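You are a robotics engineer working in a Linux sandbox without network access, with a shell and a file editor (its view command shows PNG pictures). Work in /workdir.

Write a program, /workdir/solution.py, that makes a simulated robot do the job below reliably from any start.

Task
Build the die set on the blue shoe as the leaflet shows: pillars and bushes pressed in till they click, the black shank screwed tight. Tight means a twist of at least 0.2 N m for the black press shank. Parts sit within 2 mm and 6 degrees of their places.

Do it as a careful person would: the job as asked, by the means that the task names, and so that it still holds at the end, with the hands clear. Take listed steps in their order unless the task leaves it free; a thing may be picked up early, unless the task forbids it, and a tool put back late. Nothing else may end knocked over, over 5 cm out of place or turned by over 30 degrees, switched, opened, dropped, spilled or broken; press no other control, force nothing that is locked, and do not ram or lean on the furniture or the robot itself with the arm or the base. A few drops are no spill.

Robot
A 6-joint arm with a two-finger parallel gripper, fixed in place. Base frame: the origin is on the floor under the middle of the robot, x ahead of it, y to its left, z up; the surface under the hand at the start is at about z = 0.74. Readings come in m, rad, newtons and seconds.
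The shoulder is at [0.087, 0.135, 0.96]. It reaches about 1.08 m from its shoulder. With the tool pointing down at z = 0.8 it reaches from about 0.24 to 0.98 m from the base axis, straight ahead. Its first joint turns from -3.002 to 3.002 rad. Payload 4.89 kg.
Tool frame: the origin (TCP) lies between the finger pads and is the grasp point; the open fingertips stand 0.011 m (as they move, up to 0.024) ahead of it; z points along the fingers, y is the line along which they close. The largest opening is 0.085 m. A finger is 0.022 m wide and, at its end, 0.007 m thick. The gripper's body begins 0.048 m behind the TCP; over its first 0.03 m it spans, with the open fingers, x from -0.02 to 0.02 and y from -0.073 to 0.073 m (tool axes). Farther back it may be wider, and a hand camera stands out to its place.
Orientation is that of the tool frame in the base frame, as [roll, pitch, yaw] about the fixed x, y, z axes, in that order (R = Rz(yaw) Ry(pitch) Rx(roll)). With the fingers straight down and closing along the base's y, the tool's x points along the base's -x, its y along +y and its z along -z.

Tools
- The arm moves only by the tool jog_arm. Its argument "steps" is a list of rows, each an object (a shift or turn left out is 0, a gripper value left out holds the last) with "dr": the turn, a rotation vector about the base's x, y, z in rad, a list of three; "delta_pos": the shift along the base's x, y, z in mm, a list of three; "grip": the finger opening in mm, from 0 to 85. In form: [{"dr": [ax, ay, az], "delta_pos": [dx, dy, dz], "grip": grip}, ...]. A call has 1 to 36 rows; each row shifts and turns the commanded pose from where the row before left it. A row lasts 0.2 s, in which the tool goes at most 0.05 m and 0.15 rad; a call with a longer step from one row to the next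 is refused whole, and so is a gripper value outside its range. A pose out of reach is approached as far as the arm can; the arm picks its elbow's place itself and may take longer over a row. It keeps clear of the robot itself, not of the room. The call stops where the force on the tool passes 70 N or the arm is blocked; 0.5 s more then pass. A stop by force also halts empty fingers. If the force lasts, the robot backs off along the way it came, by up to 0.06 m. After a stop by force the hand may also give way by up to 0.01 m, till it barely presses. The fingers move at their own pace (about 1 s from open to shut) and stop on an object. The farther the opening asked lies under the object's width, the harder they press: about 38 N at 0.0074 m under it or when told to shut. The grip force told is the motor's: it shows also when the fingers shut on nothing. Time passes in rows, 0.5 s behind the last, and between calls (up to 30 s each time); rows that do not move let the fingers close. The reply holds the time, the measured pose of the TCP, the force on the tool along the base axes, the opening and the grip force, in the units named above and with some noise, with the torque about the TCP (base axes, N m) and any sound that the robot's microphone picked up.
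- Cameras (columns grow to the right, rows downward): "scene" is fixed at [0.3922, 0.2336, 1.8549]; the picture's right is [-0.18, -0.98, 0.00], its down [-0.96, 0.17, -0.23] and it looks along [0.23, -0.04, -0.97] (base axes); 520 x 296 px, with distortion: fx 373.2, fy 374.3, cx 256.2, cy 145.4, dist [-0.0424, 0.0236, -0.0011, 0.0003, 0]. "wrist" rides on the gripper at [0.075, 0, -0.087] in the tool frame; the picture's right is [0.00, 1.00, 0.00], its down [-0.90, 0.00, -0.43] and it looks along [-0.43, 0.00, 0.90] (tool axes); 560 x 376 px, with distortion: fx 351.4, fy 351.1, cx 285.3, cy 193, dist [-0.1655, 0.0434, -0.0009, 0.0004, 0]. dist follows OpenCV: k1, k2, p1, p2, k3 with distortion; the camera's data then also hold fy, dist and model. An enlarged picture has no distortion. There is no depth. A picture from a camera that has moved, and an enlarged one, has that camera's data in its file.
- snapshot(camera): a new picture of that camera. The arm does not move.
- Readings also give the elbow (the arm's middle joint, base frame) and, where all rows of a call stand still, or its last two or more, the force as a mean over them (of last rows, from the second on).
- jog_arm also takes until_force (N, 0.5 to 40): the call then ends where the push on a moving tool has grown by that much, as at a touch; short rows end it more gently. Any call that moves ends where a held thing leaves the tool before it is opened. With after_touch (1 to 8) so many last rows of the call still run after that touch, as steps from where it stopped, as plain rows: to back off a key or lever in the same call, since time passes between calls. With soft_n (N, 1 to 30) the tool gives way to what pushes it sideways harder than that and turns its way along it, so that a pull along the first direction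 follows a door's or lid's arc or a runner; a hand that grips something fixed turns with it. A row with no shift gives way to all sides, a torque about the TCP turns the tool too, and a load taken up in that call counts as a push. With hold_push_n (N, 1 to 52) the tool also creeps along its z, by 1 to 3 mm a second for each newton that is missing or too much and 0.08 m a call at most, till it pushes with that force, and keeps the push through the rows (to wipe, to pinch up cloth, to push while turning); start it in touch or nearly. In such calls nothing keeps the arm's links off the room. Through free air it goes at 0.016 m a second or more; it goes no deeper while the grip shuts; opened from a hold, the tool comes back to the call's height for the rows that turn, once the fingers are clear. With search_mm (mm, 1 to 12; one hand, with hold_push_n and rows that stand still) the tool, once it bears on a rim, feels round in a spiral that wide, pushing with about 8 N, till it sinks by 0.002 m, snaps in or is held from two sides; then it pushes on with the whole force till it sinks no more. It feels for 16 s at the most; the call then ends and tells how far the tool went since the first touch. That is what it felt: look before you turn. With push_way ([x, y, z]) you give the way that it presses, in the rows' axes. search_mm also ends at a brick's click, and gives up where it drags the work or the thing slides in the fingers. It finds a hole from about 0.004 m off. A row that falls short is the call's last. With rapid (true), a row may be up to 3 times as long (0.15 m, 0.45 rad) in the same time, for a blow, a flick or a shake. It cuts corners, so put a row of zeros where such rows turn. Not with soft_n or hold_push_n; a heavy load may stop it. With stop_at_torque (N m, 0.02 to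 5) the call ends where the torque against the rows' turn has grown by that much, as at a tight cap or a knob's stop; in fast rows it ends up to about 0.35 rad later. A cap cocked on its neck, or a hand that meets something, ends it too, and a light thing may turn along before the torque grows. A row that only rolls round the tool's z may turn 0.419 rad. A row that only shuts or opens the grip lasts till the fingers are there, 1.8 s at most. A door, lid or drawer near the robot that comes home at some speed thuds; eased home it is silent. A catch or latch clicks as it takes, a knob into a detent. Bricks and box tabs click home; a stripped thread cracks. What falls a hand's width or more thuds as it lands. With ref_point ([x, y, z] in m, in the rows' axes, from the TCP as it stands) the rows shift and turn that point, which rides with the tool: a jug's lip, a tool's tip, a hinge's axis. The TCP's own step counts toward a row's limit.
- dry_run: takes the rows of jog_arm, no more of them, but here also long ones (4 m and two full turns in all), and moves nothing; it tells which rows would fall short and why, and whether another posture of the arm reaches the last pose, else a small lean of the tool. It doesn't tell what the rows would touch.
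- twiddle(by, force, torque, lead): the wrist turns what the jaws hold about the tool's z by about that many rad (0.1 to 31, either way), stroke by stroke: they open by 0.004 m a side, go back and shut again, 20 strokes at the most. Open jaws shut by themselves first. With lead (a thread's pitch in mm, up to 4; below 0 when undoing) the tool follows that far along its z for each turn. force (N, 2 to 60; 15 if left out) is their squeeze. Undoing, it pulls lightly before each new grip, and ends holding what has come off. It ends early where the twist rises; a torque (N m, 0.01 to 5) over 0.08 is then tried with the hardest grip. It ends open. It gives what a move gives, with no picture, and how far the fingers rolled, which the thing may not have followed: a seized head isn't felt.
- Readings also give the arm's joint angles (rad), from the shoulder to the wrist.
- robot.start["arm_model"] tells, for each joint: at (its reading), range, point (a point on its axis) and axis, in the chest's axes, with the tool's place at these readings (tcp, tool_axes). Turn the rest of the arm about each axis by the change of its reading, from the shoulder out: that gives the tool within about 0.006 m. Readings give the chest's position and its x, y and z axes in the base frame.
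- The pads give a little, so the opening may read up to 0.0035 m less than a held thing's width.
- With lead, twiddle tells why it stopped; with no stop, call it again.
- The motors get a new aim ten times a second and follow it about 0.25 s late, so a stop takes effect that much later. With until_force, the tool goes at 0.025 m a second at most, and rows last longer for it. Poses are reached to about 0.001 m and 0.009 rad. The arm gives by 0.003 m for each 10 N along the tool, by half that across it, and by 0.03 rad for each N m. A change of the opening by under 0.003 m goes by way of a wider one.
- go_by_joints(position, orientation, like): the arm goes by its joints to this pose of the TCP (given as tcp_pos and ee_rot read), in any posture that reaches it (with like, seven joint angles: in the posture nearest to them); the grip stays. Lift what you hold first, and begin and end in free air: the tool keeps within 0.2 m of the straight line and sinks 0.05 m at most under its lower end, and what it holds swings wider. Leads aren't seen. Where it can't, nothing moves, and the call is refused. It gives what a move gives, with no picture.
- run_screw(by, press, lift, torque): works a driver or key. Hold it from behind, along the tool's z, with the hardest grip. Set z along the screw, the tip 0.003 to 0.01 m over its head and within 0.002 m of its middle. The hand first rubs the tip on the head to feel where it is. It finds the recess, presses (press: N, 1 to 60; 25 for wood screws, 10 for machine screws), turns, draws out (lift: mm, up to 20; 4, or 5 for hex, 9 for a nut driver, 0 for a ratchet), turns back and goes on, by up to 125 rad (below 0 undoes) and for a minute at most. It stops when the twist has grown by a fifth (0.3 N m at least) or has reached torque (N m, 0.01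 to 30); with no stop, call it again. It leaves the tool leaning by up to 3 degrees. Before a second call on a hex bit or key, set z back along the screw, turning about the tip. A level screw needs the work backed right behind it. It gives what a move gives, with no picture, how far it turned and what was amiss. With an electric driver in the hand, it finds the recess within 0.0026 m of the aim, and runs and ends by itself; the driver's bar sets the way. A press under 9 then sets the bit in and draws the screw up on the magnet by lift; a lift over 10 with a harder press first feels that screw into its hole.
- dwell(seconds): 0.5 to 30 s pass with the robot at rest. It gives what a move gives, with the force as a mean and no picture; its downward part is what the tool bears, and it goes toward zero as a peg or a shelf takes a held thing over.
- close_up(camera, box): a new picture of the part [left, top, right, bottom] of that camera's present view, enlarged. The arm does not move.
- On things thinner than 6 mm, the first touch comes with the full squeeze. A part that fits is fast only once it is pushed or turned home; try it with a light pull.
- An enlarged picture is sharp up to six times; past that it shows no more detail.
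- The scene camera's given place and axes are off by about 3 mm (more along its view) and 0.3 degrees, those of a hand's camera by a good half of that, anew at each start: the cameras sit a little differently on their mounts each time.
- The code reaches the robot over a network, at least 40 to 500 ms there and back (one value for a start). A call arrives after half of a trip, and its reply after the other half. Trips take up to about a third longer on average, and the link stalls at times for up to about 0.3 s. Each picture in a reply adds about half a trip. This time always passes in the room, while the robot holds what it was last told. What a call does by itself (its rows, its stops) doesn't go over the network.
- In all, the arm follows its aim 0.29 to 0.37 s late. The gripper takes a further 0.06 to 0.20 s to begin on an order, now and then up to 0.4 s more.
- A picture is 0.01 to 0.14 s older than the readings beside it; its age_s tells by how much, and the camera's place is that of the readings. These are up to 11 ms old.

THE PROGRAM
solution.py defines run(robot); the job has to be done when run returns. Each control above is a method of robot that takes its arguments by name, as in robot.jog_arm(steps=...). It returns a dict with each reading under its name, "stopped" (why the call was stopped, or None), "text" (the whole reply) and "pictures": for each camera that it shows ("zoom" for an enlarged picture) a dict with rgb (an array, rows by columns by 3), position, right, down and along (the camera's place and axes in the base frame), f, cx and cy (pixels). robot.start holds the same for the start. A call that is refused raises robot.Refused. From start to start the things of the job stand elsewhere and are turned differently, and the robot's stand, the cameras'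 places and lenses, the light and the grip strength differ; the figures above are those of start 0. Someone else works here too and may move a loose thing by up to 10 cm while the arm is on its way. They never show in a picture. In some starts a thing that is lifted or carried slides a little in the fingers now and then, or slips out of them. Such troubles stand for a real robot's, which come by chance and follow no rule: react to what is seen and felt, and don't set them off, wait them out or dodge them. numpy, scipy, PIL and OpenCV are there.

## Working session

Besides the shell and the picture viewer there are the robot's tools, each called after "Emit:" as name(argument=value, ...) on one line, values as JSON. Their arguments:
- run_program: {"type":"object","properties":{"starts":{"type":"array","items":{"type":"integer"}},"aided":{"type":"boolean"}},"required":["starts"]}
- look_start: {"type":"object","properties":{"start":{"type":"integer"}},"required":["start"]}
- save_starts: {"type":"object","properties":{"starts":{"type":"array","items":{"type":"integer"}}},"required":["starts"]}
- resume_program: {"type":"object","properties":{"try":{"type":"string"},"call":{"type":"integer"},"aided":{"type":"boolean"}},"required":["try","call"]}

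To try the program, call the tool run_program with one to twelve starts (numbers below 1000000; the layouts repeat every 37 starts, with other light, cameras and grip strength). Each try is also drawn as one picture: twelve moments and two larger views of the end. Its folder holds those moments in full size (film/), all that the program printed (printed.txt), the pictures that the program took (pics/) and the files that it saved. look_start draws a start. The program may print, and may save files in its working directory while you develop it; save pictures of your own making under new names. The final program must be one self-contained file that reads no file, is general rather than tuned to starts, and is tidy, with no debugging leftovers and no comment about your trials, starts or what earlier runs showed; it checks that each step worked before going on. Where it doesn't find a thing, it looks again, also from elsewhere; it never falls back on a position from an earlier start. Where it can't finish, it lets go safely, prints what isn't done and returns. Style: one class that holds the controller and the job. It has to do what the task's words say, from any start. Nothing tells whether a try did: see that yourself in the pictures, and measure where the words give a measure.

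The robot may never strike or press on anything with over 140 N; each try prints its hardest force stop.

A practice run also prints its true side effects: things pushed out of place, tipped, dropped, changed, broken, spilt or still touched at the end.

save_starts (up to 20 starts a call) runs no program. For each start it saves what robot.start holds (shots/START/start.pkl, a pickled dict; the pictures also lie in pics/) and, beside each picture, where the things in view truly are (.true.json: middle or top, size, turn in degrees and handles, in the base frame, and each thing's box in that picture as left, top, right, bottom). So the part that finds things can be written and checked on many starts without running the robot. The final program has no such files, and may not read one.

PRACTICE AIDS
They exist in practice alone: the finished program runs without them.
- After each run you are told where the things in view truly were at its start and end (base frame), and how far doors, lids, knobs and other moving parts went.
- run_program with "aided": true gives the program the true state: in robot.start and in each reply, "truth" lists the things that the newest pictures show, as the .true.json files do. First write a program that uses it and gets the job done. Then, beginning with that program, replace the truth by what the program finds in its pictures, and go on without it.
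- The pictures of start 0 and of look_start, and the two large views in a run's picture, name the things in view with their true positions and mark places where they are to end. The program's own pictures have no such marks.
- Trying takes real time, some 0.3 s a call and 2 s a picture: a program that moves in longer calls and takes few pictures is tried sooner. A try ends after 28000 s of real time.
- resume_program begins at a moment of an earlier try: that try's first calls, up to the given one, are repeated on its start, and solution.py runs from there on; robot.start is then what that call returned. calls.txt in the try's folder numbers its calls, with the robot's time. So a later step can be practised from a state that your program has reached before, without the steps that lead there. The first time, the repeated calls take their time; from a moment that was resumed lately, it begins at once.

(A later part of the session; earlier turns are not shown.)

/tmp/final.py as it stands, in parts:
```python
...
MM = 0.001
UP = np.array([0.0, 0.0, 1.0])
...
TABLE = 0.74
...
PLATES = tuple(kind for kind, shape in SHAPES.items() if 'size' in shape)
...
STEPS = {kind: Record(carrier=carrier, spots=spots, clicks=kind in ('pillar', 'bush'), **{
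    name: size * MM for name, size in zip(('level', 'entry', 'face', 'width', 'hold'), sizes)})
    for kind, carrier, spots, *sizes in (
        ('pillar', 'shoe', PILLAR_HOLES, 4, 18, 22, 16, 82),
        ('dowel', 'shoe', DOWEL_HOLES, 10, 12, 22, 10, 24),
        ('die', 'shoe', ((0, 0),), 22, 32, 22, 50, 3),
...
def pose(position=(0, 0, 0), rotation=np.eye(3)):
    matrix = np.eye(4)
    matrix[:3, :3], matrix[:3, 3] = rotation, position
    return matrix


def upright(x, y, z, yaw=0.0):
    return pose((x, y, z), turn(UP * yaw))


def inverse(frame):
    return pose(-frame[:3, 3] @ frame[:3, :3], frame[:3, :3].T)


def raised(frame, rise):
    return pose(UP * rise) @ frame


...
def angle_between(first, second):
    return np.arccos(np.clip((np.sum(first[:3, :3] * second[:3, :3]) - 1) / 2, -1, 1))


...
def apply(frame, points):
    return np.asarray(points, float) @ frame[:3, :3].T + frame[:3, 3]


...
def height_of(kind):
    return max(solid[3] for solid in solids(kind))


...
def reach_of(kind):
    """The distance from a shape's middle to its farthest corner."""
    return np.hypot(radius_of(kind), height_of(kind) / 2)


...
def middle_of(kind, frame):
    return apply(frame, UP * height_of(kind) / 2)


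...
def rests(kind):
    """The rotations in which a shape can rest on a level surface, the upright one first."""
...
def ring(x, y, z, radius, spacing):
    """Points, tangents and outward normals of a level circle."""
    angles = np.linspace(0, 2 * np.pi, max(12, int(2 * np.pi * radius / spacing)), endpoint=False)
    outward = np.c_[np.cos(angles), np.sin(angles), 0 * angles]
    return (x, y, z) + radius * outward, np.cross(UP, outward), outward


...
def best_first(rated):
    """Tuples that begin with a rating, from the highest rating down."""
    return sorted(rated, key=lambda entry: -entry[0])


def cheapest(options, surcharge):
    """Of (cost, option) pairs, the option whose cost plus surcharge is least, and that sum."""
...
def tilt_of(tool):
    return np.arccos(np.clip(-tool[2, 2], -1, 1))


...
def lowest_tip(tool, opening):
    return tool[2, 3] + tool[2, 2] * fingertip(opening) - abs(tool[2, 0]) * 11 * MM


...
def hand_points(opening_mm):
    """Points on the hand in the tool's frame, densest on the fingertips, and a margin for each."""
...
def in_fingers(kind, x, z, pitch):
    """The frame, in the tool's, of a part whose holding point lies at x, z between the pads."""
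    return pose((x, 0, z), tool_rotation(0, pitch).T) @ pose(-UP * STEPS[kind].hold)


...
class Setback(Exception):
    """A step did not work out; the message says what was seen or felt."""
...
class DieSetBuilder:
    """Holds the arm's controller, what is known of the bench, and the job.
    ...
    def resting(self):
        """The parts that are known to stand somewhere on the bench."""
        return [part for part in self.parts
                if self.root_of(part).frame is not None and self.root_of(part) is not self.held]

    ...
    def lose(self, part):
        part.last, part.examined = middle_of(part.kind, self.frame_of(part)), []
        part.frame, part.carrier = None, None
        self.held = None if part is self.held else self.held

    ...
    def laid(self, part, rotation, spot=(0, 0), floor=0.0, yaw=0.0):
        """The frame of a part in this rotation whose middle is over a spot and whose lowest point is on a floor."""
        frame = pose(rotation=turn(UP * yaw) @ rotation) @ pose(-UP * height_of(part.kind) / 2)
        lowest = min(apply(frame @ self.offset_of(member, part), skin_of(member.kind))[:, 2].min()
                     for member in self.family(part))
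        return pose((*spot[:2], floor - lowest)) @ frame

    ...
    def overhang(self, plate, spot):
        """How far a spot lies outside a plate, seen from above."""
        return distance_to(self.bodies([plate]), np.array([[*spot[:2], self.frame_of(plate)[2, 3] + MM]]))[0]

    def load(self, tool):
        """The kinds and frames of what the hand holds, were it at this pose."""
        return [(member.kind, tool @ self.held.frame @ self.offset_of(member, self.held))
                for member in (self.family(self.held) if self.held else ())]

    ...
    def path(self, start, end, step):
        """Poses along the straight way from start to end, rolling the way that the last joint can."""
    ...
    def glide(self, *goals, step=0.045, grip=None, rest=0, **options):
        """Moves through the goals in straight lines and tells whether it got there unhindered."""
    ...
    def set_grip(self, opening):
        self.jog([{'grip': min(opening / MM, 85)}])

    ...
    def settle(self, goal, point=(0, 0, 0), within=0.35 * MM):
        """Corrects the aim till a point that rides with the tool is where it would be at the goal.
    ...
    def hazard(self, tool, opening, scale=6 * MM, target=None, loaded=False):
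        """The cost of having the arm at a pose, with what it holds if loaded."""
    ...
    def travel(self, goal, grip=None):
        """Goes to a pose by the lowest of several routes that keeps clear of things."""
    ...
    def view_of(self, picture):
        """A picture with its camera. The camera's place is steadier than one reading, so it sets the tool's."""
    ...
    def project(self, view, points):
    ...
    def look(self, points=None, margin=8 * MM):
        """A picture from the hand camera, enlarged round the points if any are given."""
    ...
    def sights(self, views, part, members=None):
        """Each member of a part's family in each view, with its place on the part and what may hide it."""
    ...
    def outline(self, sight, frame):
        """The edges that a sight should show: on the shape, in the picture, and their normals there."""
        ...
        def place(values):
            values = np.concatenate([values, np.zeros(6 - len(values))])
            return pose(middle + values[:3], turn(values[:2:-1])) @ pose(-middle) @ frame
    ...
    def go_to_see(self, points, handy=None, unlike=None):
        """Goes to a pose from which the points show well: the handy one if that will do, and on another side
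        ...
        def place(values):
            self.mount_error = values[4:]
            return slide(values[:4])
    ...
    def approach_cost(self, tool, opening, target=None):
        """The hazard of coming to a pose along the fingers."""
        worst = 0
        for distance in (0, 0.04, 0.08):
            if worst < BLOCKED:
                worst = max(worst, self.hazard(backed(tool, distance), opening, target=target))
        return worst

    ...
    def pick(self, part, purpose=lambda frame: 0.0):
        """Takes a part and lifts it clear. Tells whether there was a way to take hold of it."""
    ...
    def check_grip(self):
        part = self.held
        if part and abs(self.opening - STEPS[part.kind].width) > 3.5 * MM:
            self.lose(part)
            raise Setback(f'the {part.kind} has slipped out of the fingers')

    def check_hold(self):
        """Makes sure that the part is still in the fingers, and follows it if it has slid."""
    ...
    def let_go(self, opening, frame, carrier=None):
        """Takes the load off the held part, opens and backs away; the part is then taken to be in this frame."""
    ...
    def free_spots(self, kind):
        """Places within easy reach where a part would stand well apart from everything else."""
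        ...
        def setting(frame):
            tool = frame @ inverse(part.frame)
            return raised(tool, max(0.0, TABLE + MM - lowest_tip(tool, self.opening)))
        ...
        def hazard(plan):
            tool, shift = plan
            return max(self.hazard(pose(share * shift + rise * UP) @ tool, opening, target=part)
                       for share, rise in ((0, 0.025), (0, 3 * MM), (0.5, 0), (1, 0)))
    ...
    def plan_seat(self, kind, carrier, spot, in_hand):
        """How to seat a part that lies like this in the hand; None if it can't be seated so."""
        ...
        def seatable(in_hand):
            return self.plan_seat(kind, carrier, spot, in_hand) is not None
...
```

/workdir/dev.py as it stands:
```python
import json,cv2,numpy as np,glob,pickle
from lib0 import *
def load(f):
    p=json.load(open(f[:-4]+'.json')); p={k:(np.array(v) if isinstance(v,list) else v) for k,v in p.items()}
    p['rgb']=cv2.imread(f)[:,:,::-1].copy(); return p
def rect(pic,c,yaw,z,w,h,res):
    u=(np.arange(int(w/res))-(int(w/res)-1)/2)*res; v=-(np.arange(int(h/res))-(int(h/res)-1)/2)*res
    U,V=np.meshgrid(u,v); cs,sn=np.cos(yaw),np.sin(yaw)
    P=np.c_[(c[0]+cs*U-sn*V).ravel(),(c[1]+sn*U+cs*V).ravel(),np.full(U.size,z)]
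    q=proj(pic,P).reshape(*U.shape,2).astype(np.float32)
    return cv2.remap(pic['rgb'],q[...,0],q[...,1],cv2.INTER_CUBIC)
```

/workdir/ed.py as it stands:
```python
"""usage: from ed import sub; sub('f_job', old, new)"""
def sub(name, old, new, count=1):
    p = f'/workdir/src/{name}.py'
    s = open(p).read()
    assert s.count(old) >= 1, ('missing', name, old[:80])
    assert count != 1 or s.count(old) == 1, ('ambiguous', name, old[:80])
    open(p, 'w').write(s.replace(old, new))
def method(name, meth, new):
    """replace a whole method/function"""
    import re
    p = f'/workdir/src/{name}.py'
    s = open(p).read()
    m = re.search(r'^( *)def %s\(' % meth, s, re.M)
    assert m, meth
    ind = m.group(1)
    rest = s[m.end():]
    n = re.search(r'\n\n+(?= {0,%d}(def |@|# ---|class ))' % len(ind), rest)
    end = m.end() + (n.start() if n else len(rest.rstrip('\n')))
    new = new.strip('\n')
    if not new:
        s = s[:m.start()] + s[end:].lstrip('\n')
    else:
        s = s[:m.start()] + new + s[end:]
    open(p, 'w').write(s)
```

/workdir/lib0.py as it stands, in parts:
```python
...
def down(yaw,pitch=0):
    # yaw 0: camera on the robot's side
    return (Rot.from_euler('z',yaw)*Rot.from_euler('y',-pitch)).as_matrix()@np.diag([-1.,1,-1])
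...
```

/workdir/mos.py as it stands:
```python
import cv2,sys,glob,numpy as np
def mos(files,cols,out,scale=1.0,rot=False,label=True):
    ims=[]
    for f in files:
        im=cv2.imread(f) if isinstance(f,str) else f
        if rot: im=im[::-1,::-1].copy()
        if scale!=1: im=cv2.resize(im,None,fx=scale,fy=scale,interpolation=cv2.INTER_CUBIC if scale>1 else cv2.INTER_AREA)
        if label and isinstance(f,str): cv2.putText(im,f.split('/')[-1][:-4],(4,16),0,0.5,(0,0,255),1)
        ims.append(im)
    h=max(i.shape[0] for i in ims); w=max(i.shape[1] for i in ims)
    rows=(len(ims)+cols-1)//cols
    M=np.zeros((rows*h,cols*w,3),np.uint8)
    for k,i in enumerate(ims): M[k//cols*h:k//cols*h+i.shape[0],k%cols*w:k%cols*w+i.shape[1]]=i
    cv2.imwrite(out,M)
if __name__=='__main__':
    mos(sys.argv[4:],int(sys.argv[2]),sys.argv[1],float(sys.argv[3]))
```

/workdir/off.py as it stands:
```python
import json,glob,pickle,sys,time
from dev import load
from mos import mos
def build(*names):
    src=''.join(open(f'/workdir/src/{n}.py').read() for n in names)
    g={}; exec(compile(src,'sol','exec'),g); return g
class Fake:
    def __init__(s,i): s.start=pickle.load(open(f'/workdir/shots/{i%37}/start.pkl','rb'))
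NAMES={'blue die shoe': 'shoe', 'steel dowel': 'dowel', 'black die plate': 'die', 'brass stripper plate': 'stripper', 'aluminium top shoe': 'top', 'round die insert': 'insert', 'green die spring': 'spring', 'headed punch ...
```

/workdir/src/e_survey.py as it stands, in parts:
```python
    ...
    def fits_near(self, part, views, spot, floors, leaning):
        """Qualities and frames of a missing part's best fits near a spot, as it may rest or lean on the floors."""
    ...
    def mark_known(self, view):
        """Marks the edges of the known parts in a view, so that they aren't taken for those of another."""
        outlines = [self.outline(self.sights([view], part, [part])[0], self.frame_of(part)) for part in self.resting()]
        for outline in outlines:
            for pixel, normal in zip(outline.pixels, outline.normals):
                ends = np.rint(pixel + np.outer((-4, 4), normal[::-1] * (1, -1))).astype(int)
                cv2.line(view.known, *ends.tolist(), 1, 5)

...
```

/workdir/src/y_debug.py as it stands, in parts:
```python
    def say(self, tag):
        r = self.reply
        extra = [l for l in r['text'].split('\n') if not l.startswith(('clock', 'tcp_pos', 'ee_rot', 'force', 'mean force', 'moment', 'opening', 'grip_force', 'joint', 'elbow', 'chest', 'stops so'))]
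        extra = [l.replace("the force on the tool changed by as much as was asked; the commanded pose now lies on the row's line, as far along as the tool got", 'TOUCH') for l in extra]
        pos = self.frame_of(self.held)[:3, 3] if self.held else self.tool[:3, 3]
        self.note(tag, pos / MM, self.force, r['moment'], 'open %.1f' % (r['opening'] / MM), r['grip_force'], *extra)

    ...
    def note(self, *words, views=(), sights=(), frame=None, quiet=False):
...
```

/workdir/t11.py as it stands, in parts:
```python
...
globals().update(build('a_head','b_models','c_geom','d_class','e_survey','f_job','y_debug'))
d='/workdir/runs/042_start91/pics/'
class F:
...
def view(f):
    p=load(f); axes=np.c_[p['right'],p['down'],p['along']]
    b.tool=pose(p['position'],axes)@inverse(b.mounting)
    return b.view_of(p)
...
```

```bash
cd /workdir; cat > t12.py <<'EOF'
from off import *
import os,numpy as np,cv2
globals().update(build('a_head','b_models','c_geom','d_class','e_survey','f_job','y_debug'))
class F:
    start=pickle.load(open('/workdir/shots/17/start.pkl','rb'))
os.chdir('/workdir/v')
b=DieSetBuilder(F); b.note=lambda *a,**k:None
for kind in STEPS:
    print(kind,[round(float(np.degrees(np.arccos(r[2,2].round(6))))) for r in rests(kind)])
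part=[p for p in b.parts if p.kind=='bush'][0]
b.held=part; b.opening=0.029
for pitch in (2.3,-2.3,2.4,-2.4,2.5,2.6):
  part.frame=in_fingers('bush',-3.4*MM*np.sign(pitch),20.3*MM,pitch)
  for rest in rests('bush'):
    out=[]
    for spin in (0,np.pi):
        frame=b.laid(part,rest,(0.7,-0.2),TABLE,0.0)@upright(0,0,0,spin)
        tool=frame@inverse(part.frame)
        if tilt_of(tool)>1.3: continue
        hs=[]
        for yaw in np.arange(12)*np.pi/6:
            frame=b.laid(part,rest,(0.7,-0.2),TABLE,yaw)@upright(0,0,0,spin)
            tool=frame@inverse(part.frame)
            t=raised(tool,max(0,TABLE+MM-lowest_tip(tool,b.opening)))
            hs.append(b.approach_cost(t,0.043))
        pts,m=hand_points(43); z=apply(t,pts)[:,2]-m-TABLE
        print(pitch,'rest %.0f'%np.degrees(np.arccos(rest[2,2].round(6))),'tilt %.2f'%tilt_of(tool),'raise %.1f'%((t[2,3]-tool[2,3])/MM),'min cost %.1f'%min(hs),'lowest',(z.min()/MM).round(1),(pts[z.argmin()]/MM).round())
EOF
python3 t12.py
```

```text
pillar [0, 90]
dowel [0, 90]
die [0, 180, 90, 90]
insert [0, 90]
stripper [0, 180, 90, 90]
spring [0, 90]
bush [0, 78, 180]
top [0, 180, 90, 90]
punch [0, 87, 180]
shank [0, 28, 104, 180]
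2.3 rest 78 tilt 0.94 raise 0.5 min cost 100.0 lowest -2.5 [ 96. -14. -90.]
2.3 rest 180 tilt 0.84 raise 0.0 min cost 0.0 lowest 3.8 [-11. -28.  22.]
2.3 rest 180 tilt 0.84 raise 0.0 min cost 0.0 lowest 3.8 [-11. -28.  22.]
-2.3 rest 78 tilt 0.94 raise 0.5 min cost 0.0 lowest 2.1 [-11. -28.  22.]
-2.3 rest 180 tilt 0.84 raise 0.0 min cost 0.0 lowest 3.8 [ 11. -28.  22.]
-2.3 rest 180 tilt 0.84 raise 0.0 min cost 0.0 lowest 3.8 [ 11. -28.  22.]
2.4 rest 78 tilt 1.04 raise 1.0 min cost 100.0 lowest -16.6 [ 96. -14. -90.]
2.4 rest 180 tilt 0.74 raise 0.0 min cost 0.0 lowest 4.2 [-11. -28.  22.]
2.4 rest 180 tilt 0.74 raise 0.0 min cost 0.0 lowest 4.2 [-11. -28.  22.]
-2.4 rest 78 tilt 1.04 raise 1.0 min cost 0.0 lowest 1.9 [-11. -28.  22.]
-2.4 rest 180 tilt 0.74 raise 0.0 min cost 0.0 lowest 4.2 [ 11. -28.  22.]
-2.4 rest 180 tilt 0.74 raise 0.0 min cost 0.0 lowest 4.2 [ 11. -28.  22.]
2.5 rest 78 tilt 1.14 raise 1.4 min cost 100.0 lowest -30.6 [ 96. -14. -90.]
2.5 rest 180 tilt 0.64 raise 0.0 min cost 0.0 lowest 4.7 [-11. -28.  22.]
2.5 rest 180 tilt 0.64 raise 0.0 min cost 0.0 lowest 4.7 [-11. -28.  22.]
2.6 rest 78 tilt 1.24 raise 1.6 min cost 100.0 lowest -44.3 [ 96. -14. -90.]
2.6 rest 180 tilt 0.54 raise 0.0 min cost 0.0 lowest 5.2 [-11. -28.  22.]
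2.6 rest 180 tilt 0.54 raise 0.0 min cost 0.0 lowest 5.2 [-11. -28.  22.]
```

```bash
cd /workdir; cat > /tmp/e3.py <<'EOF'
from ed import sub, method
sub('c_geom', '''def hand_bodies(tool, opening):''', '''def setting(frame, in_hand, opening):
    """The tool's pose that has a held part in a frame, or as little above it as keeps the fingertips off the bench."""
    tool = frame @ inverse(in_hand)
    return raised(tool, max(0.0, TABLE + MM - lowest_tip(tool, opening)))


def hand_bodies(tool, opening):''')
sub('f_job', '''    def plan_grasp(self, part, purpose):
        """The best way to take hold of a part; purpose gives the cost of having it in the fingers like that."""
''', '''    def resting_cost(self, part, in_hand):
        """A cost for how far from upright a part that lies like this in the hand would have to be set down."""
        width, costs = STEPS[part.kind].width, [6.0]
        points, margins = hand_points(round(width / MM) + 14)
        for rest, spin in product(rests(part.kind), (0, np.pi)):
            tool = setting(self.laid(part, rest, floor=TABLE) @ upright(0, 0, 0, spin), in_hand, width)
            if tilt_of(tool) < STEEPEST and (apply(tool, points)[:, 2] - margins).min() > TABLE + MM:
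                costs.append(3 * (1 - rest[2, 2]))
        return min(costs)

    def plan_grasp(self, part, seatable):
        """The best way to take hold of a part: so that it can be seated, or else set down as upright as may be."""
''')
sub('f_job', '''                costs[key] = purpose(in_fingers(kind, *grasp.hold))
''', '''                in_hand = in_fingers(kind, *grasp.hold)
                costs[key] = 0 if seatable and seatable(in_hand) else 4 * bool(seatable) + self.resting_cost(part, in_hand)
''')
EOF
grep -n "purpose\|setting\|1\.12" src/*.py | grep -v x_
```

```text
src/f_job.py:12:    def plan_grasp(self, part, purpose):
src/f_job.py:13:        """The best way to take hold of a part; purpose gives the cost of having it in the fingers like that."""
src/f_job.py:38:                costs[key] = purpose(in_fingers(kind, *grasp.hold))
src/f_job.py:45:    def pick(self, part, purpose=lambda frame: 0.0):
src/f_job.py:49:        grasp = self.plan_grasp(part, purpose)
src/f_job.py:51:        grasp = self.plan_grasp(part, purpose)
src/f_job.py:159:            if tilt_of(tool) < 1.12:
src/f_job.py:162:        def setting(frame):
src/f_job.py:165:        frame = cheapest(options, lambda frame: max(self.approach_cost(setting(frame), opening),
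src/f_job.py:166:                                                    self.hazard(raised(setting(frame), 0.03), opening)))[0]
src/f_job.py:169:        self.travel(raised(setting(frame), 0.02))
src/f_job.py:171:        near = raised(setting(frame), 4 * MM)
```

```bash
cd /workdir; cat > /tmp/e3.py <<'EOF'
from ed import sub, method
sub('c_geom', '''def hand_bodies(tool, opening):''', '''def setting(frame, in_hand, opening):
    """The tool's pose that has a held part in a frame, or as little above it as keeps the fingertips off the bench."""
    tool = frame @ inverse(in_hand)
    return raised(tool, max(0.0, TABLE + MM - lowest_tip(tool, opening)))


def hand_bodies(tool, opening):''')
sub('f_job', '''    def plan_grasp(self, part, purpose):
        """The best way to take hold of a part; purpose gives the cost of having it in the fingers like that."""
''', '''    def resting_cost(self, part, in_hand):
        """A cost for how far from upright a part that lies like this in the hand would have to be set down."""
        width, costs = STEPS[part.kind].width, [6.0]
        points, margins = hand_points(round(width / MM) + 14)
        for rest, spin in product(rests(part.kind), (0, np.pi)):
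            tool = setting(self.laid(part, rest, floor=TABLE) @ upright(0, 0, 0, spin), in_hand, width)
            if tilt_of(tool) < STEEPEST and (apply(tool, points)[:, 2] - margins).min() > TABLE + 0.7 * MM:
                costs.append(3 * (1 - rest[2, 2]))
        return min(costs)

    def plan_grasp(self, part, seatable):
        """The best way to take hold of a part: so that it is seatable, or else can be set down the most upright."""
''')
sub('f_job', '''                costs[key] = purpose(in_fingers(kind, *grasp.hold))
''', '''                in_hand = in_fingers(kind, *grasp.hold)
                costs[key] = 0 if seatable(in_hand) else 4 + self.resting_cost(part, in_hand)
''')
sub('f_job', "def pick(self, part, purpose=lambda frame: 0.0):", "def pick(self, part, seatable=lambda in_hand: False):")
sub('f_job', "self.plan_grasp(part, purpose)", "self.plan_grasp(part, seatable)", 2)
sub('f_job', "elif not self.pick(part, lambda in_hand: 0 if seatable(in_hand) else 4):", "elif not self.pick(part, seatable):")
method('f_job', 'set_down', '''
    def set_down(self):
        """Puts the held part on a free spot, upright if the hand can turn it that far."""
        part, options = self.held, []
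        opening = STEPS[part.kind].width + 14 * MM
        for (cost, spot), rest, spin, yaw in product(self.free_spots(part.kind), rests(part.kind), (0, np.pi),
                                                     np.arange(12) * np.pi / 6):
            frame = self.laid(part, rest, spot, TABLE, yaw) @ upright(0, 0, 0, spin)
            tool = setting(frame, part.frame, self.opening)
            if tilt_of(tool) < STEEPEST:
                cost += 6 * (1 - rest[2, 2]) + 0.05 * angle_between(tool, self.aim)
                options.append((cost, Record(frame=frame, tool=tool)))
        plan = cheapest(options, lambda plan: max(self.approach_cost(plan.tool, opening),
                                                  self.hazard(raised(plan.tool, 0.03), opening)))[0]
        if plan is None:
            raise Setback(f'there is no free spot for the {part.kind}')
        self.travel(raised(plan.tool, 0.02))
        self.check_hold()
        near = raised(setting(plan.frame, part.frame, self.opening), 4 * MM)
        self.glide(near, step=0.008)
        self.settle(near, part.frame[:3, 3], within=MM)
        self.glide(raised(self.aim, -12 * MM), step=0.001, until_force=2.5)
        self.check_grip()
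        self.say('set down')  #D
        self.let_go(opening, plan.frame)
''')
sub('a_head', "BLOCKED = 100.0\n", "BLOCKED = 100.0\nSTEEPEST = 1.12\n")
sub('f_job', '''            self.lose(part)
            raise Setback(f'the {part.kind} has slipped out of the fingers')
''', '''            self.note('lost at', self.opening / MM)  #D
            self.lose(part)
            # Shut fingers could cage the part behind their pads and carry it along unseen.
            self.set_grip(STEPS[part.kind].width + 8 * MM)
            raise Setback(f'the {part.kind} has slipped out of the fingers')
''')
EOF
PYTHONPATH=. python3 /tmp/e3.py; ./mk; for s in 81 80 78; do echo == $s; ./lg 043_start$s 140 | grep -i "setback\|examine\|MISSING\|set down\|SLID\|HEARD heard: \(thud\|pop\)\|searched\|dragged\|twist\|hindered" | cut -c1-125; done
```

```text
1929 solution.py
== 81
  80.7 c27 MISSING ['insert', 'spring', 'shank'] 
 109.0 c30 examine insert [473.  629.3] rest 0.07 [451.7 630.9 748. ] 90.00 
 109.0 c32 examine insert [473.  629.3] lean 0.10 [459.8 628.7 748. ] 38.01 
 121.9 c33 examine insert [ 833.3 -568.1] rest 0.16 [ 831.1 -569.7  748. ] 90.00 
 121.9 c35 examine insert [ 833.3 -568.1] lean 0.18 [ 828.2 -566.6  751.7] 59.50 
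 131.8 c36 examine insert [ 811.4 -733.5] rest 0.17 [ 811.7 -732.5  747. ] 0.00 
 131.8 c38 examine insert [ 811.4 -733.5] lean 0.20 [ 813.3 -734.2  744.3] 24.56 
 146.0 c42 examine spring [841.6 538.9] rest 0.45 [837.  541.2 764. ] 0.00 d007 d008
 146.0 c45 examine spring [841.6 538.9] lean 0.52 [836.3 535.7 761.2] 7.40 d009 d010
 170.7 c59 examine shank [ 766. -444.] rest 0.47 [ 766.3 -443.7  765.5] 28.00 d011 d012
 170.7 c69 examine shank [ 766. -444.] lean 0.56 [ 766.5 -443.5  764.9] 25.94 d013 d014
 231.7 c78 MISSING [] 
 342.4 c84 SLID dowel [-0.1  0.9 -4.7] 0.27 0.51 d026
 386.1 c87 SETBACK the dowel has slipped out of the fingers 
 392.4 c88 examine dowel [786.9 254.4] rest 0.56 [786.9 254.2 772. ] 0.00 d030 d031
 456.1 c93 SLID die [-0.2  9.8 10.9] 0.07 0.62 d039
 542.6 c98 SETBACK the insert is not where it was seen 
 551.8 c99 examine insert [ 810.9 -733.2] rest 0.17 [ 811.8 -732.5  747. ] 0.00 
 551.8 c100 examine insert [ 810.9 -733.2] lean 0.18 [ 813.3 -734.7  744.7] 20.11 
 607.0 c106 MISSING ['insert'] 
 623.1 c109 examine insert [479.8 626.7] rest 0.07 [458.1 631.2 748. ] 90.00 
 623.1 c110 examine insert [479.8 626.7] lean 0.15 [463.7 629.  748.2] 39.72 
 634.2 c111 examine insert [ 971.8 -114.2] rest 0.11 [ 981.5 -134.7  748. ] 90.00 
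 634.2 c112 examine insert [ 971.8 -114.2] lean 0.25 [ 988.2 -122.5  751.7] 54.86 
 643.2 c113 examine insert [ 749.7 -467.8] rest 0.54 [ 749.9 -468.   747. ] 0.00 d047 d048
 762.0 c126 hindered [749.4  44.6 861.6] [-0.3 -0.4  0.6] [0.01, -0.01, 0.02] open 0.0 25.10 stopped in row 8: the held thing
 762.0 c126 SETBACK the spring has slipped out of the fingers 
 775.7 c127 examine spring [749.3  44.4] rest 0.13 [758.9  60.9 791.9] 90.00 
 775.7 c137 examine spring [749.3  44.4] lean 0.09 [768.   36.7 783.9] 80.27 
 833.1 c143 MISSING ['spring', 'shank'] 
 848.1 c146 examine spring [813.9 150.2] rest 0.36 [807.9 146.7 755.9] 90.00 d061 d062
 848.1 c149 examine spring [813.9 150.2] lean 0.38 [808.6 146.2 754.1] 86.56 d063 d064
 860.7 c150 examine spring [ 768.  -454.1] rest 0.20 [ 767.  -460.3  755.9] 90.00 
 860.7 c154 examine spring [ 768.  -454.1] lean 0.21 [ 766.6 -445.5  762.3] 12.22 
 872.9 c156 examine spring [751.1  60.4] rest 0.06 [770.2  38.9 803.9] 90.00 
 872.9 c166 examine spring [751.1  60.4] lean 0.06 [754.8  64.3 808.3] 70.73 
 897.6 c174 examine shank [ 768.  -454.1] rest 0.44 [ 768.7 -457.9  765.5] 28.00 d065 d066
 897.6 c183 examine shank [ 768.  -454.1] lean 0.51 [ 768.5 -457.8  766. ] 25.65 d067 d068
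 966.0 c193 MISSING ['spring'] 
 981.8 c196 examine spring [ 971.2 -116.4] rest 0.24 [ 985.8 -121.8  755.9] 90.00 
 981.8 c200 examine spring [ 971.2 -116.4] lean 0.34 [ 994.3 -122.2  759. ] 87.74 d069 d070
 992.9 c201 examine spring [827.1 147.6] rest 0.33 [807.8 147.  755.9] 90.00 d071 d072
 992.9 c205 examine spring [827.1 147.6] lean 0.35 [808.7 147.1 756.4] 87.16 d073 d074
1003.1 c206 examine spring [704.1  49.9] rest 0.09 [720.2  23.9 812. ] 0.00 
1003.1 c217 examine spring [704.1  49.9] lean 0.07 [717.4  44.4 780.9] 81.16 
1021.4 c219 examine spring [749.3   9.4] rest 0.06 [774.7 -12.3 803.9] 90.00 
1021.4 c230 examine spring [749.3   9.4] lean 0.07 [755.8  27.4 797.3] 74.30 
1045.2 c232 examine spring [749.3  79.4] rest 0.09 [770.2 100.5 791.9] 90.00 
1045.2 c242 examine spring [749.3  79.4] lean 0.05 [766.8 100.6 759.5] 81.17 
1062.2 c244 examine spring [784.3  44.4] rest 0.07 [759.1  51.4 791.9] 90.00 
1062.2 c254 examine spring [784.3  44.4] lean 0.06 [793.2  68.5 813.5] 58.04 
1118.5 c260 MISSING ['spring'] 
1133.3 c263 examine spring [813.  149.7] rest 0.33 [807.9 146.7 755.9] 90.00 d075 d076
1133.3 c267 examine spring [813.  149.7] lean 0.36 [808.6 146.3 754.4] 86.85 d077 d078
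1170.4 c275 set down [684.5 220.8 755.6] [ 0.7  0.6 -0.3] [0.03, 0.03, -0.01] open 31.7 30.80 stopped in row 7: TOUCH 
1227.6 c279 SETBACK the spring is not where it was seen 
1234.4 c280 examine spring [837.5 537.1] rest 0.42 [835.7 532.6 764. ] 0.00 d088 d089
1234.4 c283 examine spring [837.5 537.1] lean 0.51 [835.7 532.5 765.1] 1.18 d090 d091
1402.9 c292 hindered [648.9  14.2 890.3] [ 0.  -0.7 -0.6] [-0.02, -0.03, -0.02] open 0.0 17.00 stopped in row 7: the held thi
1402.9 c292 SETBACK the top has slipped out of the fingers 
1409.9 c296 examine top [648.9  14.2] rest 0.05 [679.8  36.8 826. ] 90.00 
1409.9 c316 examine top [648.9  14.2] lean 0.08 [677.2 -12.2 767.8] 11.82 
1486.1 c329 MISSING [] 
1749.1 c352 set down [ 719.6 -419.5  740.9] [-0.8  0.8 -2. ] [0.02, 0.02, -0.04] open 24.6 31.00 stopped in row 7: TOUCH 
1913.5 c355 twist 1.22 [ 3.  7.  3.  7.  7.  4.  3.  5.  2. -3.  6. 15.  6.  3.  6.  4.  7.  6.] [ 0.7 -0.2  0.3] 0 
1939.5 c355 twist 0.38 [10. 16. 21. 20. 30. 30. 27. 26. 27. 34. 28. 36. 36. 41. 42. 43.] [-0.2 -1.6 -0.7] 0 
== 80
  68.3 c27 MISSING [] 
 178.2 c33 SLID dowel [ -5.9  13.1 169.4] 0.13 0.57 d017
 225.1 c35 SETBACK the dowel does not sit in its place 
 243.4 c37 examine dowel [618.7  64.8] rest 0.68 [598.7  82.8 767. ] 90.00 d026 d027
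 276.6 c47 set down [613.7 188.6 745.1] [ 0.7  0.4 -0.2] [0.01, 0.0, -0.01] open 9.7 24.10 stopped in row 6: TOUCH 
 480.6 c59 SLID insert [ 0.1 -1.8 -0.2] 0.04 0.70 d049
 480.6 c59 SETBACK the insert cannot be seated as it lies in the fingers 
 490.7 c60 set down [555.2 -59.7 740.1] [-0.1 -0.3  0.4] [0.0, 0.01, 0.0] open 15.7 25.30 stopped in row 6: TOUCH 
1115.5 c82 twist 1.21 [ 3.  2.  1.  4.  1.  3.  4.  3.  1.  7.  2.  4.  5.  3.  8. 29. 29. 17.
1151.4 c82 twist 0.38 [24.  6.  9.  8.  8.  5. 12.  8. 11. 11. 17. 13. 13. 18. 22. 19. 30. 32.
== 78
  71.4 c27 MISSING ['punch'] 
 102.0 c34 examine punch [611.2 532.2] rest 0.19 [602.1 529.1 745.4] 87.00 
 102.0 c41 examine punch [611.2 532.2] lean 0.17 [601.4 530.2 744.2] 89.32 
 118.9 c42 examine punch [1021.  -181.5] rest 0.24 [1035.9 -199.7  745.4] 87.00 
 118.9 c48 examine punch [1021.  -181.5] lean 0.24 [1019.3 -164.6  766.4] 137.56 
 133.9 c50 examine punch [999.8 157.1] rest 0.31 [1000.1  157.   745.4] 87.00 d007 d008
 133.9 c55 examine punch [999.8 157.1] lean 0.32 [997.4 156.6 749.1] 102.19 d009 d010
 178.0 c61 MISSING [] 
 512.4 c80 SETBACK the spring has slipped out of the fingers 
 516.9 c81 examine spring [623.6  82.8] rest 0.60 [623.3  83.1 764. ] 0.00 d045 d046
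 614.4 c88 hindered [ 631.1 -394.8  782.1] [-0.4  0.2  0.1] [0.01, -0.01, 0.02] open 0.1 16.70 stopped in row 1: the held thi
 614.4 c88 SETBACK the bush has slipped out of the fingers 
 624.2 c90 examine bush [ 631.1 -394.8] rest 0.20 [ 641.9 -417.2  753.5] 78.00 
 624.2 c104 examine bush [ 631.1 -394.8] lean 0.73 [ 641.4 -423.4  753.6] 6.01 d061 d062
 672.5 c108 HEARD heard: pop 
1022.0 c128 set down [ 703.7 -460.3  740.1] [-0.4  0.1 -2.4] [0.01, -0.03, -0.01] open 24.8 20.60 stopped in row 7: TOUCH 
1180.5 c130 twist 1.26 [ 0.  0.  1.  5.  4.  0.  5. -1.  2.  2.  3.  1. -1.  1. -2.  3.  2. 23.] [ 2.5 -2.3 -0.3] 0 
1214.3 c130 twist 0.62 [ 6.  4.  8. 12. 23. 28. 15. 36. 37. 45. 39. 40. 35. 38. 32. 30. 29. 29.
```

```bash
cd /workdir; python3 mos.py v/a.png 3 1 runs/043_start81/d0{61,62,71,72,69,88,89,90,91}.jpg; grep -n " 84[0-9]\.[0-9] s\| 99[0-9]\.[0-9] s\| 98[6-9]\.[0-9] s\| 123[0-4]\.[0-9] s\| 122[89]\.[0-9] s" runs/043_start81/calls.txt | grep close; grep calibrated runs/043_start81/log.txt;  ls runs/043_start81/pics/*.png | wc -l; grep -c "close_up\|snapshot" runs/043_start81/calls.txt
```

```text
469:469 845.6 s close_up
471:471 848.5 s close_up
525:525 990.4 s close_up
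527:527 993.3 s close_up
627:627 1231.8 s close_up
629:629 1234.7 s close_up
  80.7 c9 calibrated [ 1.1  0.  -0.  -0.   0.3  0.5 -0.7 -1.4 -1.6 -0.7] 0.69 [743.6  39.  740. ] 91.58 6 d001 d002 d003 d004 d005 d006
350
348
```

View /workdir/v/a.png

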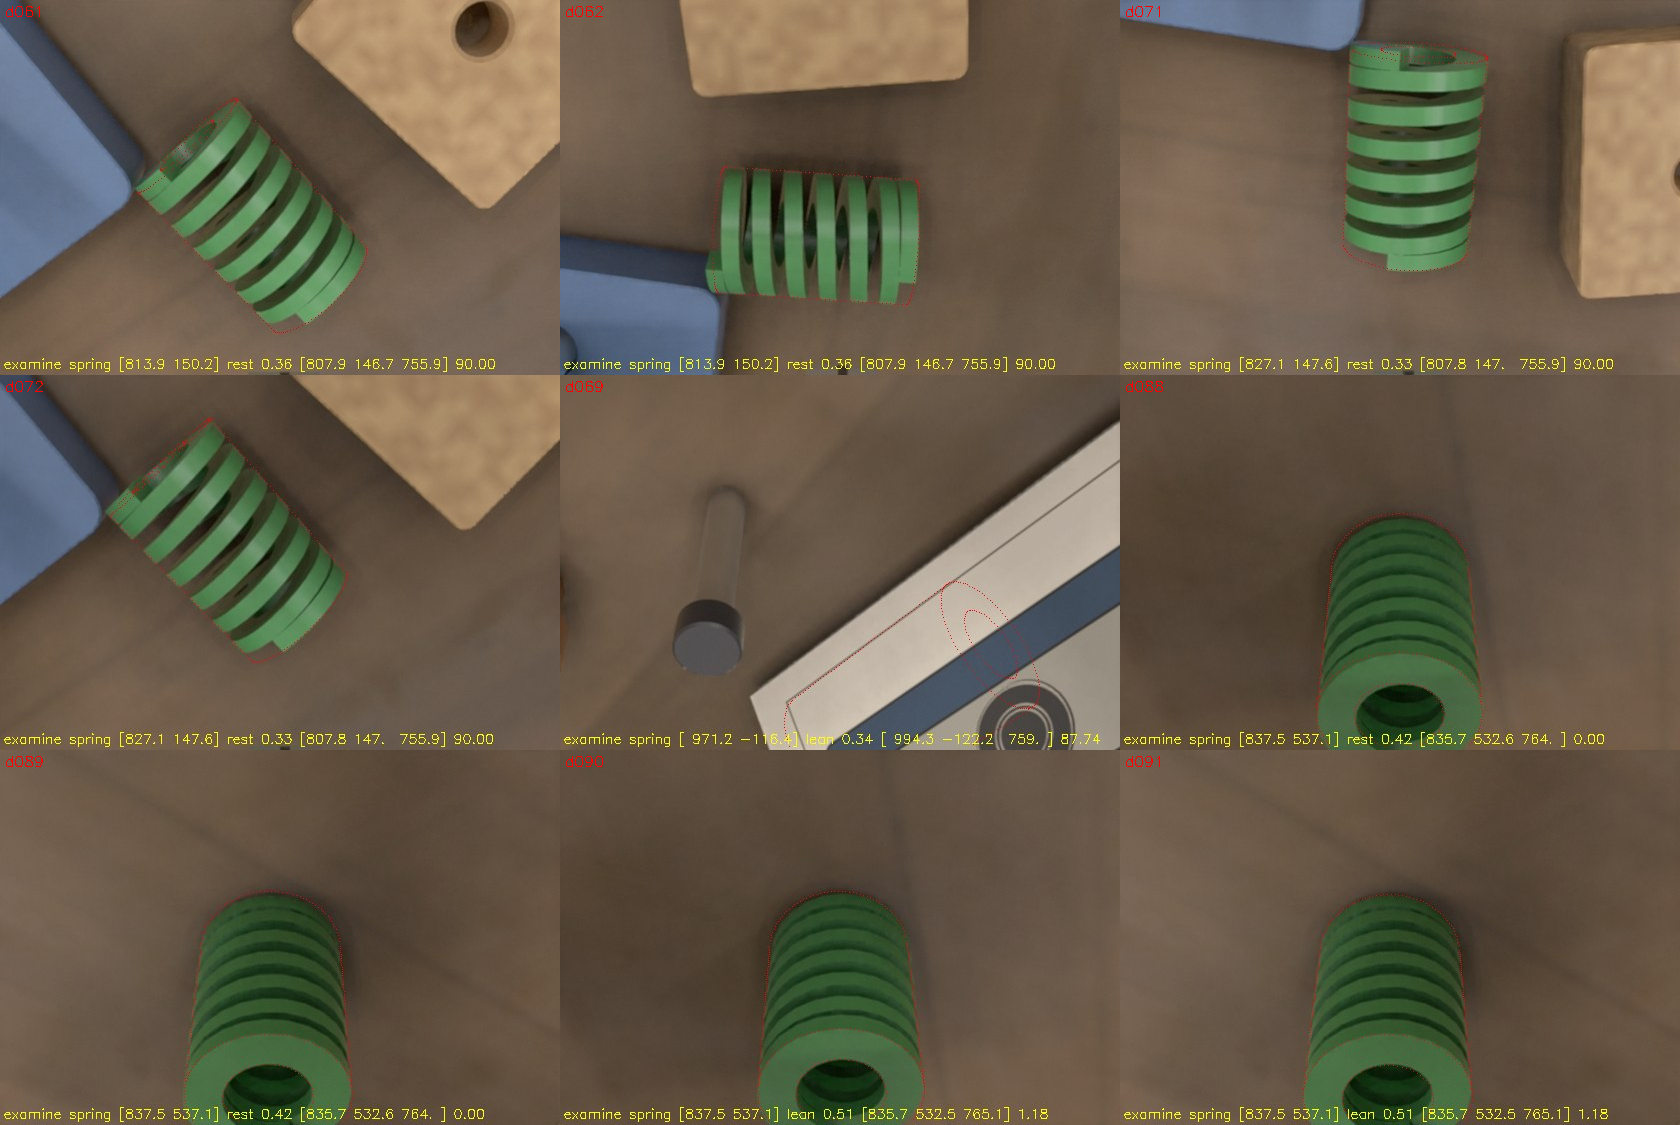

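```bash
cd /workdir; cat > /tmp/e4.py <<'EOF'
from ed import sub, method
sub('d_class', '''            quality = here - (before + after) / 4
        return values, quality
''', '''            quality = here - (before + after) / 4
        if sights[0].kind == 'spring':
            # Coils follow the model's outline only loosely, but their colour vouches for a match.
            quality *= np.interp(self.greenness(sights, place(values)), (0, 0.8), (0.5, 1.35))
        return values, quality

    def greenness(self, sights, frame):
        """The share of green just inside the outline of a part in this frame."""
        colours = [np.zeros(3)]
        for sight in sights:
            inside = apply(frame, 0.85 * self.outline(sight, frame).local + 0.075 * height_of(sight.kind) * UP)
            columns, rows = np.clip(self.project(sight.view, inside).astype(int), 0, sight.view.size - 1).T
            colours.append(sight.view.image[rows, columns])
        red, green, blue = np.vstack(colours).T
        return np.mean(green - np.maximum(red, blue) > 0.1)
''')
EOF
PYTHONPATH=. python3 /tmp/e4.py; ./mk; cat > t13.py <<'EOF'
from off import *
import os,numpy as np,cv2
globals().update(build('a_head','b_models','c_geom','d_class','e_survey','f_job','y_debug'))
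class F:
    start=pickle.load(open('/workdir/shots/7/start.pkl','rb'))
b=DieSetBuilder(F); b.opening=0.0; b.calibrated=True; b.note=lambda *a,**k:None
def view(f):
    p=load(f); axes=np.c_[p['right'],p['down'],p['along']]
    b.tool=pose(p['position'],axes)@inverse(b.mounting)
    return b.view_of(p)
def pic(run,call):
    calls=[l.split()[0] for l in open(f'/workdir/runs/{run}/calls.txt') if 'close_up' in l or 'snapshot' in l]
    return sorted(glob.glob(f'/workdir/runs/{run}/pics/*.png'),key=lambda f:int(os.path.basename(f).split('_')[0]))[2+calls.index(str(call))]
os.chdir('/workdir/v')
sp=[p for p in b.parts if p.kind=='spring'][0]
e81=[0.3,0.5,-0.7,-1.4,-1.6,-0.7]; e91=[2.1,1.3,1.1,0.9,-2.4,-2.7]
cl=[l.split() for l in open('/workdir/runs/043_start81/calls.txt') if 'close_up' in l]
f2=[int(c[0]) for c in cl if 975<float(c[1])<983]
for run,err,calls,spot in (('043_start81',e81,(469,471),(813.9,150.2)),('043_start81',e81,(525,527),(827.1,147.6)),('043_start81',e81,(627,629),(837.5,537.1)),('043_start81',e81,f2,(971.2,-116.4)),('042_start91',e91,(746,748),(752.5,435.2)),('042_start91',e91,(746,748),(752.5,470)),('043_start81',e81,(469,471),(843.9,150.2)),('043_start81',e81,(469,471),(813.9,185.2))):
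    b.mount_error=np.array(err)*1e-3
    views=[view(pic(run,c)) for c in calls]
    for lean in (False,True):
        q,f=best_first(b.fits_near(sp,views,np.array(spot)*MM,{0.0},lean))[0]
        print(run,spot,lean,'%.2f'%q,(middle_of('spring',f)/MM).round(1),'tilt %.0f'%np.degrees(np.arccos(f[2,2].round(6))),'green %.2f'%b.greenness(b.sights(views,sp),f))
EOF
python3 t13.py
```

```text
1942 solution.py
043_start81 (813.9, 150.2) False 0.50 [807.8 146.7 755.9] tilt 90 green 0.88
043_start81 (813.9, 150.2) True 0.53 [808.6 146.3 754.2] tilt 86 green 0.87
043_start81 (827.1, 147.6) False 0.44 [808.1 147.  755.9] tilt 90 green 0.92
043_start81 (827.1, 147.6) True 0.49 [808.7 147.2 756.4] tilt 87 green 0.92
043_start81 (837.5, 537.1) False 0.57 [835.7 532.7 764. ] tilt 0 green 1.00
043_start81 (837.5, 537.1) True 0.70 [835.6 532.5 765.1] tilt 1 green 1.00
043_start81 (971.2, -116.4) False 0.12 [ 985.9 -129.8  755.9] tilt 90 green 0.00
043_start81 (971.2, -116.4) True 0.15 [ 994.4 -122.2  759. ] tilt 88 green 0.00
042_start91 (752.5, 435.2) False 0.43 [753.9 464.4 764. ] tilt 0 green 0.92
042_start91 (752.5, 435.2) True 0.35 [751.9 457.9 770.6] tilt 34 green 0.92
042_start91 (752.5, 470) False 0.59 [752.4 473.7 755.9] tilt 90 green 1.00
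042_start91 (752.5, 470) True 0.70 [752.  473.7 755.1] tilt 86 green 1.00
043_start81 (843.9, 150.2) False 0.32 [822.3 148.2 755.9] tilt 90 green 0.54
043_start81 (843.9, 150.2) True 0.33 [830.  148.5 753.5] tilt 84 green 0.65
043_start81 (813.9, 185.2) False 0.13 [810.  160.5 755.9] tilt 90 green 0.26
043_start81 (813.9, 185.2) True 0.26 [804.8 159.7 758.8] tilt 97 green 0.31
```

```bash
cd /workdir; cat > /tmp/e5.py <<'EOF'
from ed import sub, method
sub('d_class', "(0, 0.8), (0.5, 1.35))", "(0, 0.8), (0.5, 1.28))")
method('e_survey', 'examine', '''
    def look_round(self, part, spot):
        """Pictures a spot from two sides, and gives the qualities and frames of a missing part's fits there."""
        reach, views = reach_of(part.kind), []
        plates = [other for other in self.resting() if other.kind in PLATES and self.overhang(other, spot) < 0.02]
        floors = {0.0} | {round(floor, 4) for floor, _ in self.floors(part.kind, plates)}
        area = np.vstack([ring(*spot[:2], TABLE + floor + MM, radius, 0.01)[0]
                          for floor, radius in product((0, max(floors)), (reach / 2, reach + 0.015))])
        for _ in range(2):
            self.go_to_see(area, unlike=self.aim if views else None)
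            views.append(self.look(area))
            self.mark_known(views[-1])
        fits = [(0.0, None)] + self.fits_near(part, views, spot, floors, leaning=False)
        if best_first(fits)[0][0] <= 0.5:
            fits += self.fits_near(part, views, spot, floors, leaning=True)
        return fits

    def examine(self, part, spot, least=0.42):
        """Looks for a missing part at a spot, and once more where it only roughly matches off to one side.
        Tells whether it matches with the least quality asked."""
        quality, frame = best_first(self.look_round(part, spot))[0]
        if 0.3 < quality < 0.5 and np.linalg.norm(middle_of(part.kind, frame)[:2] - spot[:2]) > 0.018:
            quality, frame = best_first([(quality, frame)] + self.look_round(part, middle_of(part.kind, frame)))[0]
        part.examined.append((spot[:2], max(least - quality, 0.0)))
        part.frame = frame if quality > least else None
        return part.frame is not None
''')
sub('f_job', '''            self.set_grip(grasp.opening)
            raise Setback(f'the fingers did not close''', '''            self.set_grip(grasp.opening)
            self.lose(part)
            raise Setback(f'the fingers did not close''')
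EOF
PYTHONPATH=. python3 /tmp/e5.py; ./mk; grep -h "did not close" runs/*/printed.txt | sort | uniq -c; grep -rn "def sabotage" old/*.py | tail -3; for f in old/*.py; do awk '/def sabotage/{f=1} f{c++} /^def run/{if(c>8) print FILENAME, c; exit}' $f; done
```

```text
1950 solution.py
      1 insert: the fingers did not close on the insert
      1 shank: the fingers did not close on the shank
old/sol_031.py:1879:    def sabotage(self, kind, carrier, spot):
old/sol_042.py:1896:    def sabotage(self, kind, carrier, spot):
old/sol_043.py:1906:    def sabotage(self, kind, carrier, spot):
```

```bash
cd /workdir; cat > t14.py <<'EOF'
from off import *
import os,numpy as np,cv2
from multiprocessing import Pool
globals().update(build('a_head','b_models','c_geom','d_class','e_survey','f_job','y_debug'))
class F:
    start=pickle.load(open('/workdir/shots/7/start.pkl','rb'))
os.chdir('/workdir/v')
def trial(arg):
    kind,k,pos,yaw,syaw=arg
    b=DieSetBuilder(F); b.note=lambda *a,**k:None; b.say=b.note
    shoe=b.parts[0]; shoe.frame=upright(0.68,0.03,TABLE,syaw)
    top=[p for p in b.parts if p.kind=='top'][0]; top.frame=upright(0.62,-0.2,TABLE,0.5)
    for kk,step in STEPS.items():
        if kk==kind: break
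        for p,spot in zip([p for p in b.parts if p.kind==kk],step.spots):
            p.carrier=shoe if step.carrier=='shoe' else top; p.frame=upright(*np.multiply(spot,MM),step.level)
    part=[p for p in b.parts if p.kind==kind][0]; carrier=shoe if STEPS[kind].carrier=='shoe' else top
    part.frame=b.laid(part,rests(kind)[k],pos,TABLE,yaw)
    seatable=lambda h: b.plan_seat(kind,carrier,STEPS[kind].spots[0],h) is not None
    b.travel=lambda goal,**k: setattr(b,'aim',goal) or setattr(b,'tool',goal)
    b.check_hold=b.check_grip=lambda:None; b.glide=b.settle=b.set_grip=lambda *a,**k:None
    out=[]; t0=time.process_time()
    for n in range(6):
        out.append('%.0f'%np.degrees(np.arccos(part.frame[2,2].round(6))))
        g=b.plan_grasp(part,seatable)
        if g is None: out.append('NOGRASP'); break
        b.held=part; part.frame=in_fingers(kind,*g.hold); b.tool=b.aim=g.tool; b.opening=STEPS[kind].width
        if seatable(part.frame): out.append('ok'); break
        try: b.set_down()
        except Setback: out.append('NOSPOT'); break
    return kind,k,'>'.join(out),time.process_time()-t0
if __name__=='__main__':
    rng=np.random.default_rng(0); args=[]
    for kind in STEPS:
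        for k in range(1,len(rests(kind))):
            for pos in ((0.55,-0.42),(0.85,-0.25),(0.75,0.35),(0.93,0.1)):
                args.append((kind,k,pos,rng.uniform(0,6.28),rng.uniform(0,3.14)))
    with Pool(os.cpu_count()) as P: R=P.map(trial,args,1)
    for i in range(0,len(R),4): print(R[i][0],' | '.join('%s %.0fs'%r[2:] for r in R[i:i+4]))
EOF
nproc; OMP_NUM_THREADS=1 OPENBLAS_NUM_THREADS=1 timeout 560 python3 t14.py
```

```text
2
pillar 90>ok 0s | 90>ok 0s | 90>ok 0s | 90>ok 0s
dowel 90>ok 0s | 90>ok 0s | 90>ok 0s | 90>ok 0s
die 180>90>0>ok 1s | 180>90>0>ok 1s | 180>90>0>ok 1s | 180>90>0>ok 1s
die 90>0>ok 1s | 90>90>90>90>90>90 3s | 90>0>ok 1s | 90>0>ok 1s
die 90>NOGRASP 0s | 90>NOGRASP 0s | 90>NOGRASP 0s | 90>NOGRASP 0s
insert 90>0>ok 3s | 90>0>ok 2s | 90>0>ok 3s | 90>0>ok 3s
stripper 180>90>0>ok 2s | 180>90>0>ok 2s | 180>90>0>ok 1s | 180>90>0>ok 1s
stripper 90>0>ok 1s | 90>0>ok 1s | 90>0>ok 1s | 90>90>90>90>90>90 4s
stripper 90>NOGRASP 0s | 90>NOGRASP 0s | 90>NOGRASP 0s | 90>NOGRASP 0s
spring 90>ok 1s | 90>ok 0s | 90>ok 1s | 90>ok 2s
bush 78>ok 0s | 78>ok 0s | 78>ok 0s | 78>ok 0s
bush 180>78>ok 6s | 180>78>ok 4s | 180>78>ok 5s | 180>78>ok 4s
top 180>90>ok 1s | 180>90>ok 1s | 180>90>ok 1s | 180>90>ok 1s
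top 90>ok 0s | 90>ok 0s | 90>90>90>90>90>90 3s | 90>ok 0s
top 90>NOGRASP 0s | 90>NOGRASP 0s | 90>NOGRASP 0s | 90>NOGRASP 0s
punch 87>ok 1s | 87>87>87>87>87>87 10s | 87>ok 0s | 87>87>87>87>87>87 12s
punch 180>87>ok 3s | 180>87>ok 2s | 180>87>ok 3s | 180>87>ok 2s
shank 28>ok 0s | 28>0>ok 5s | 28>ok 0s | 28>0>ok 6s
shank 104>0>ok 2s | 104>28>0>ok 11s | 104>0>ok 2s | 104>104>28>ok 2s
shank 180>NOGRASP 10s | 180>NOGRASP 8s | 180>NOGRASP 10s | 180>NOGRASP 9s
```

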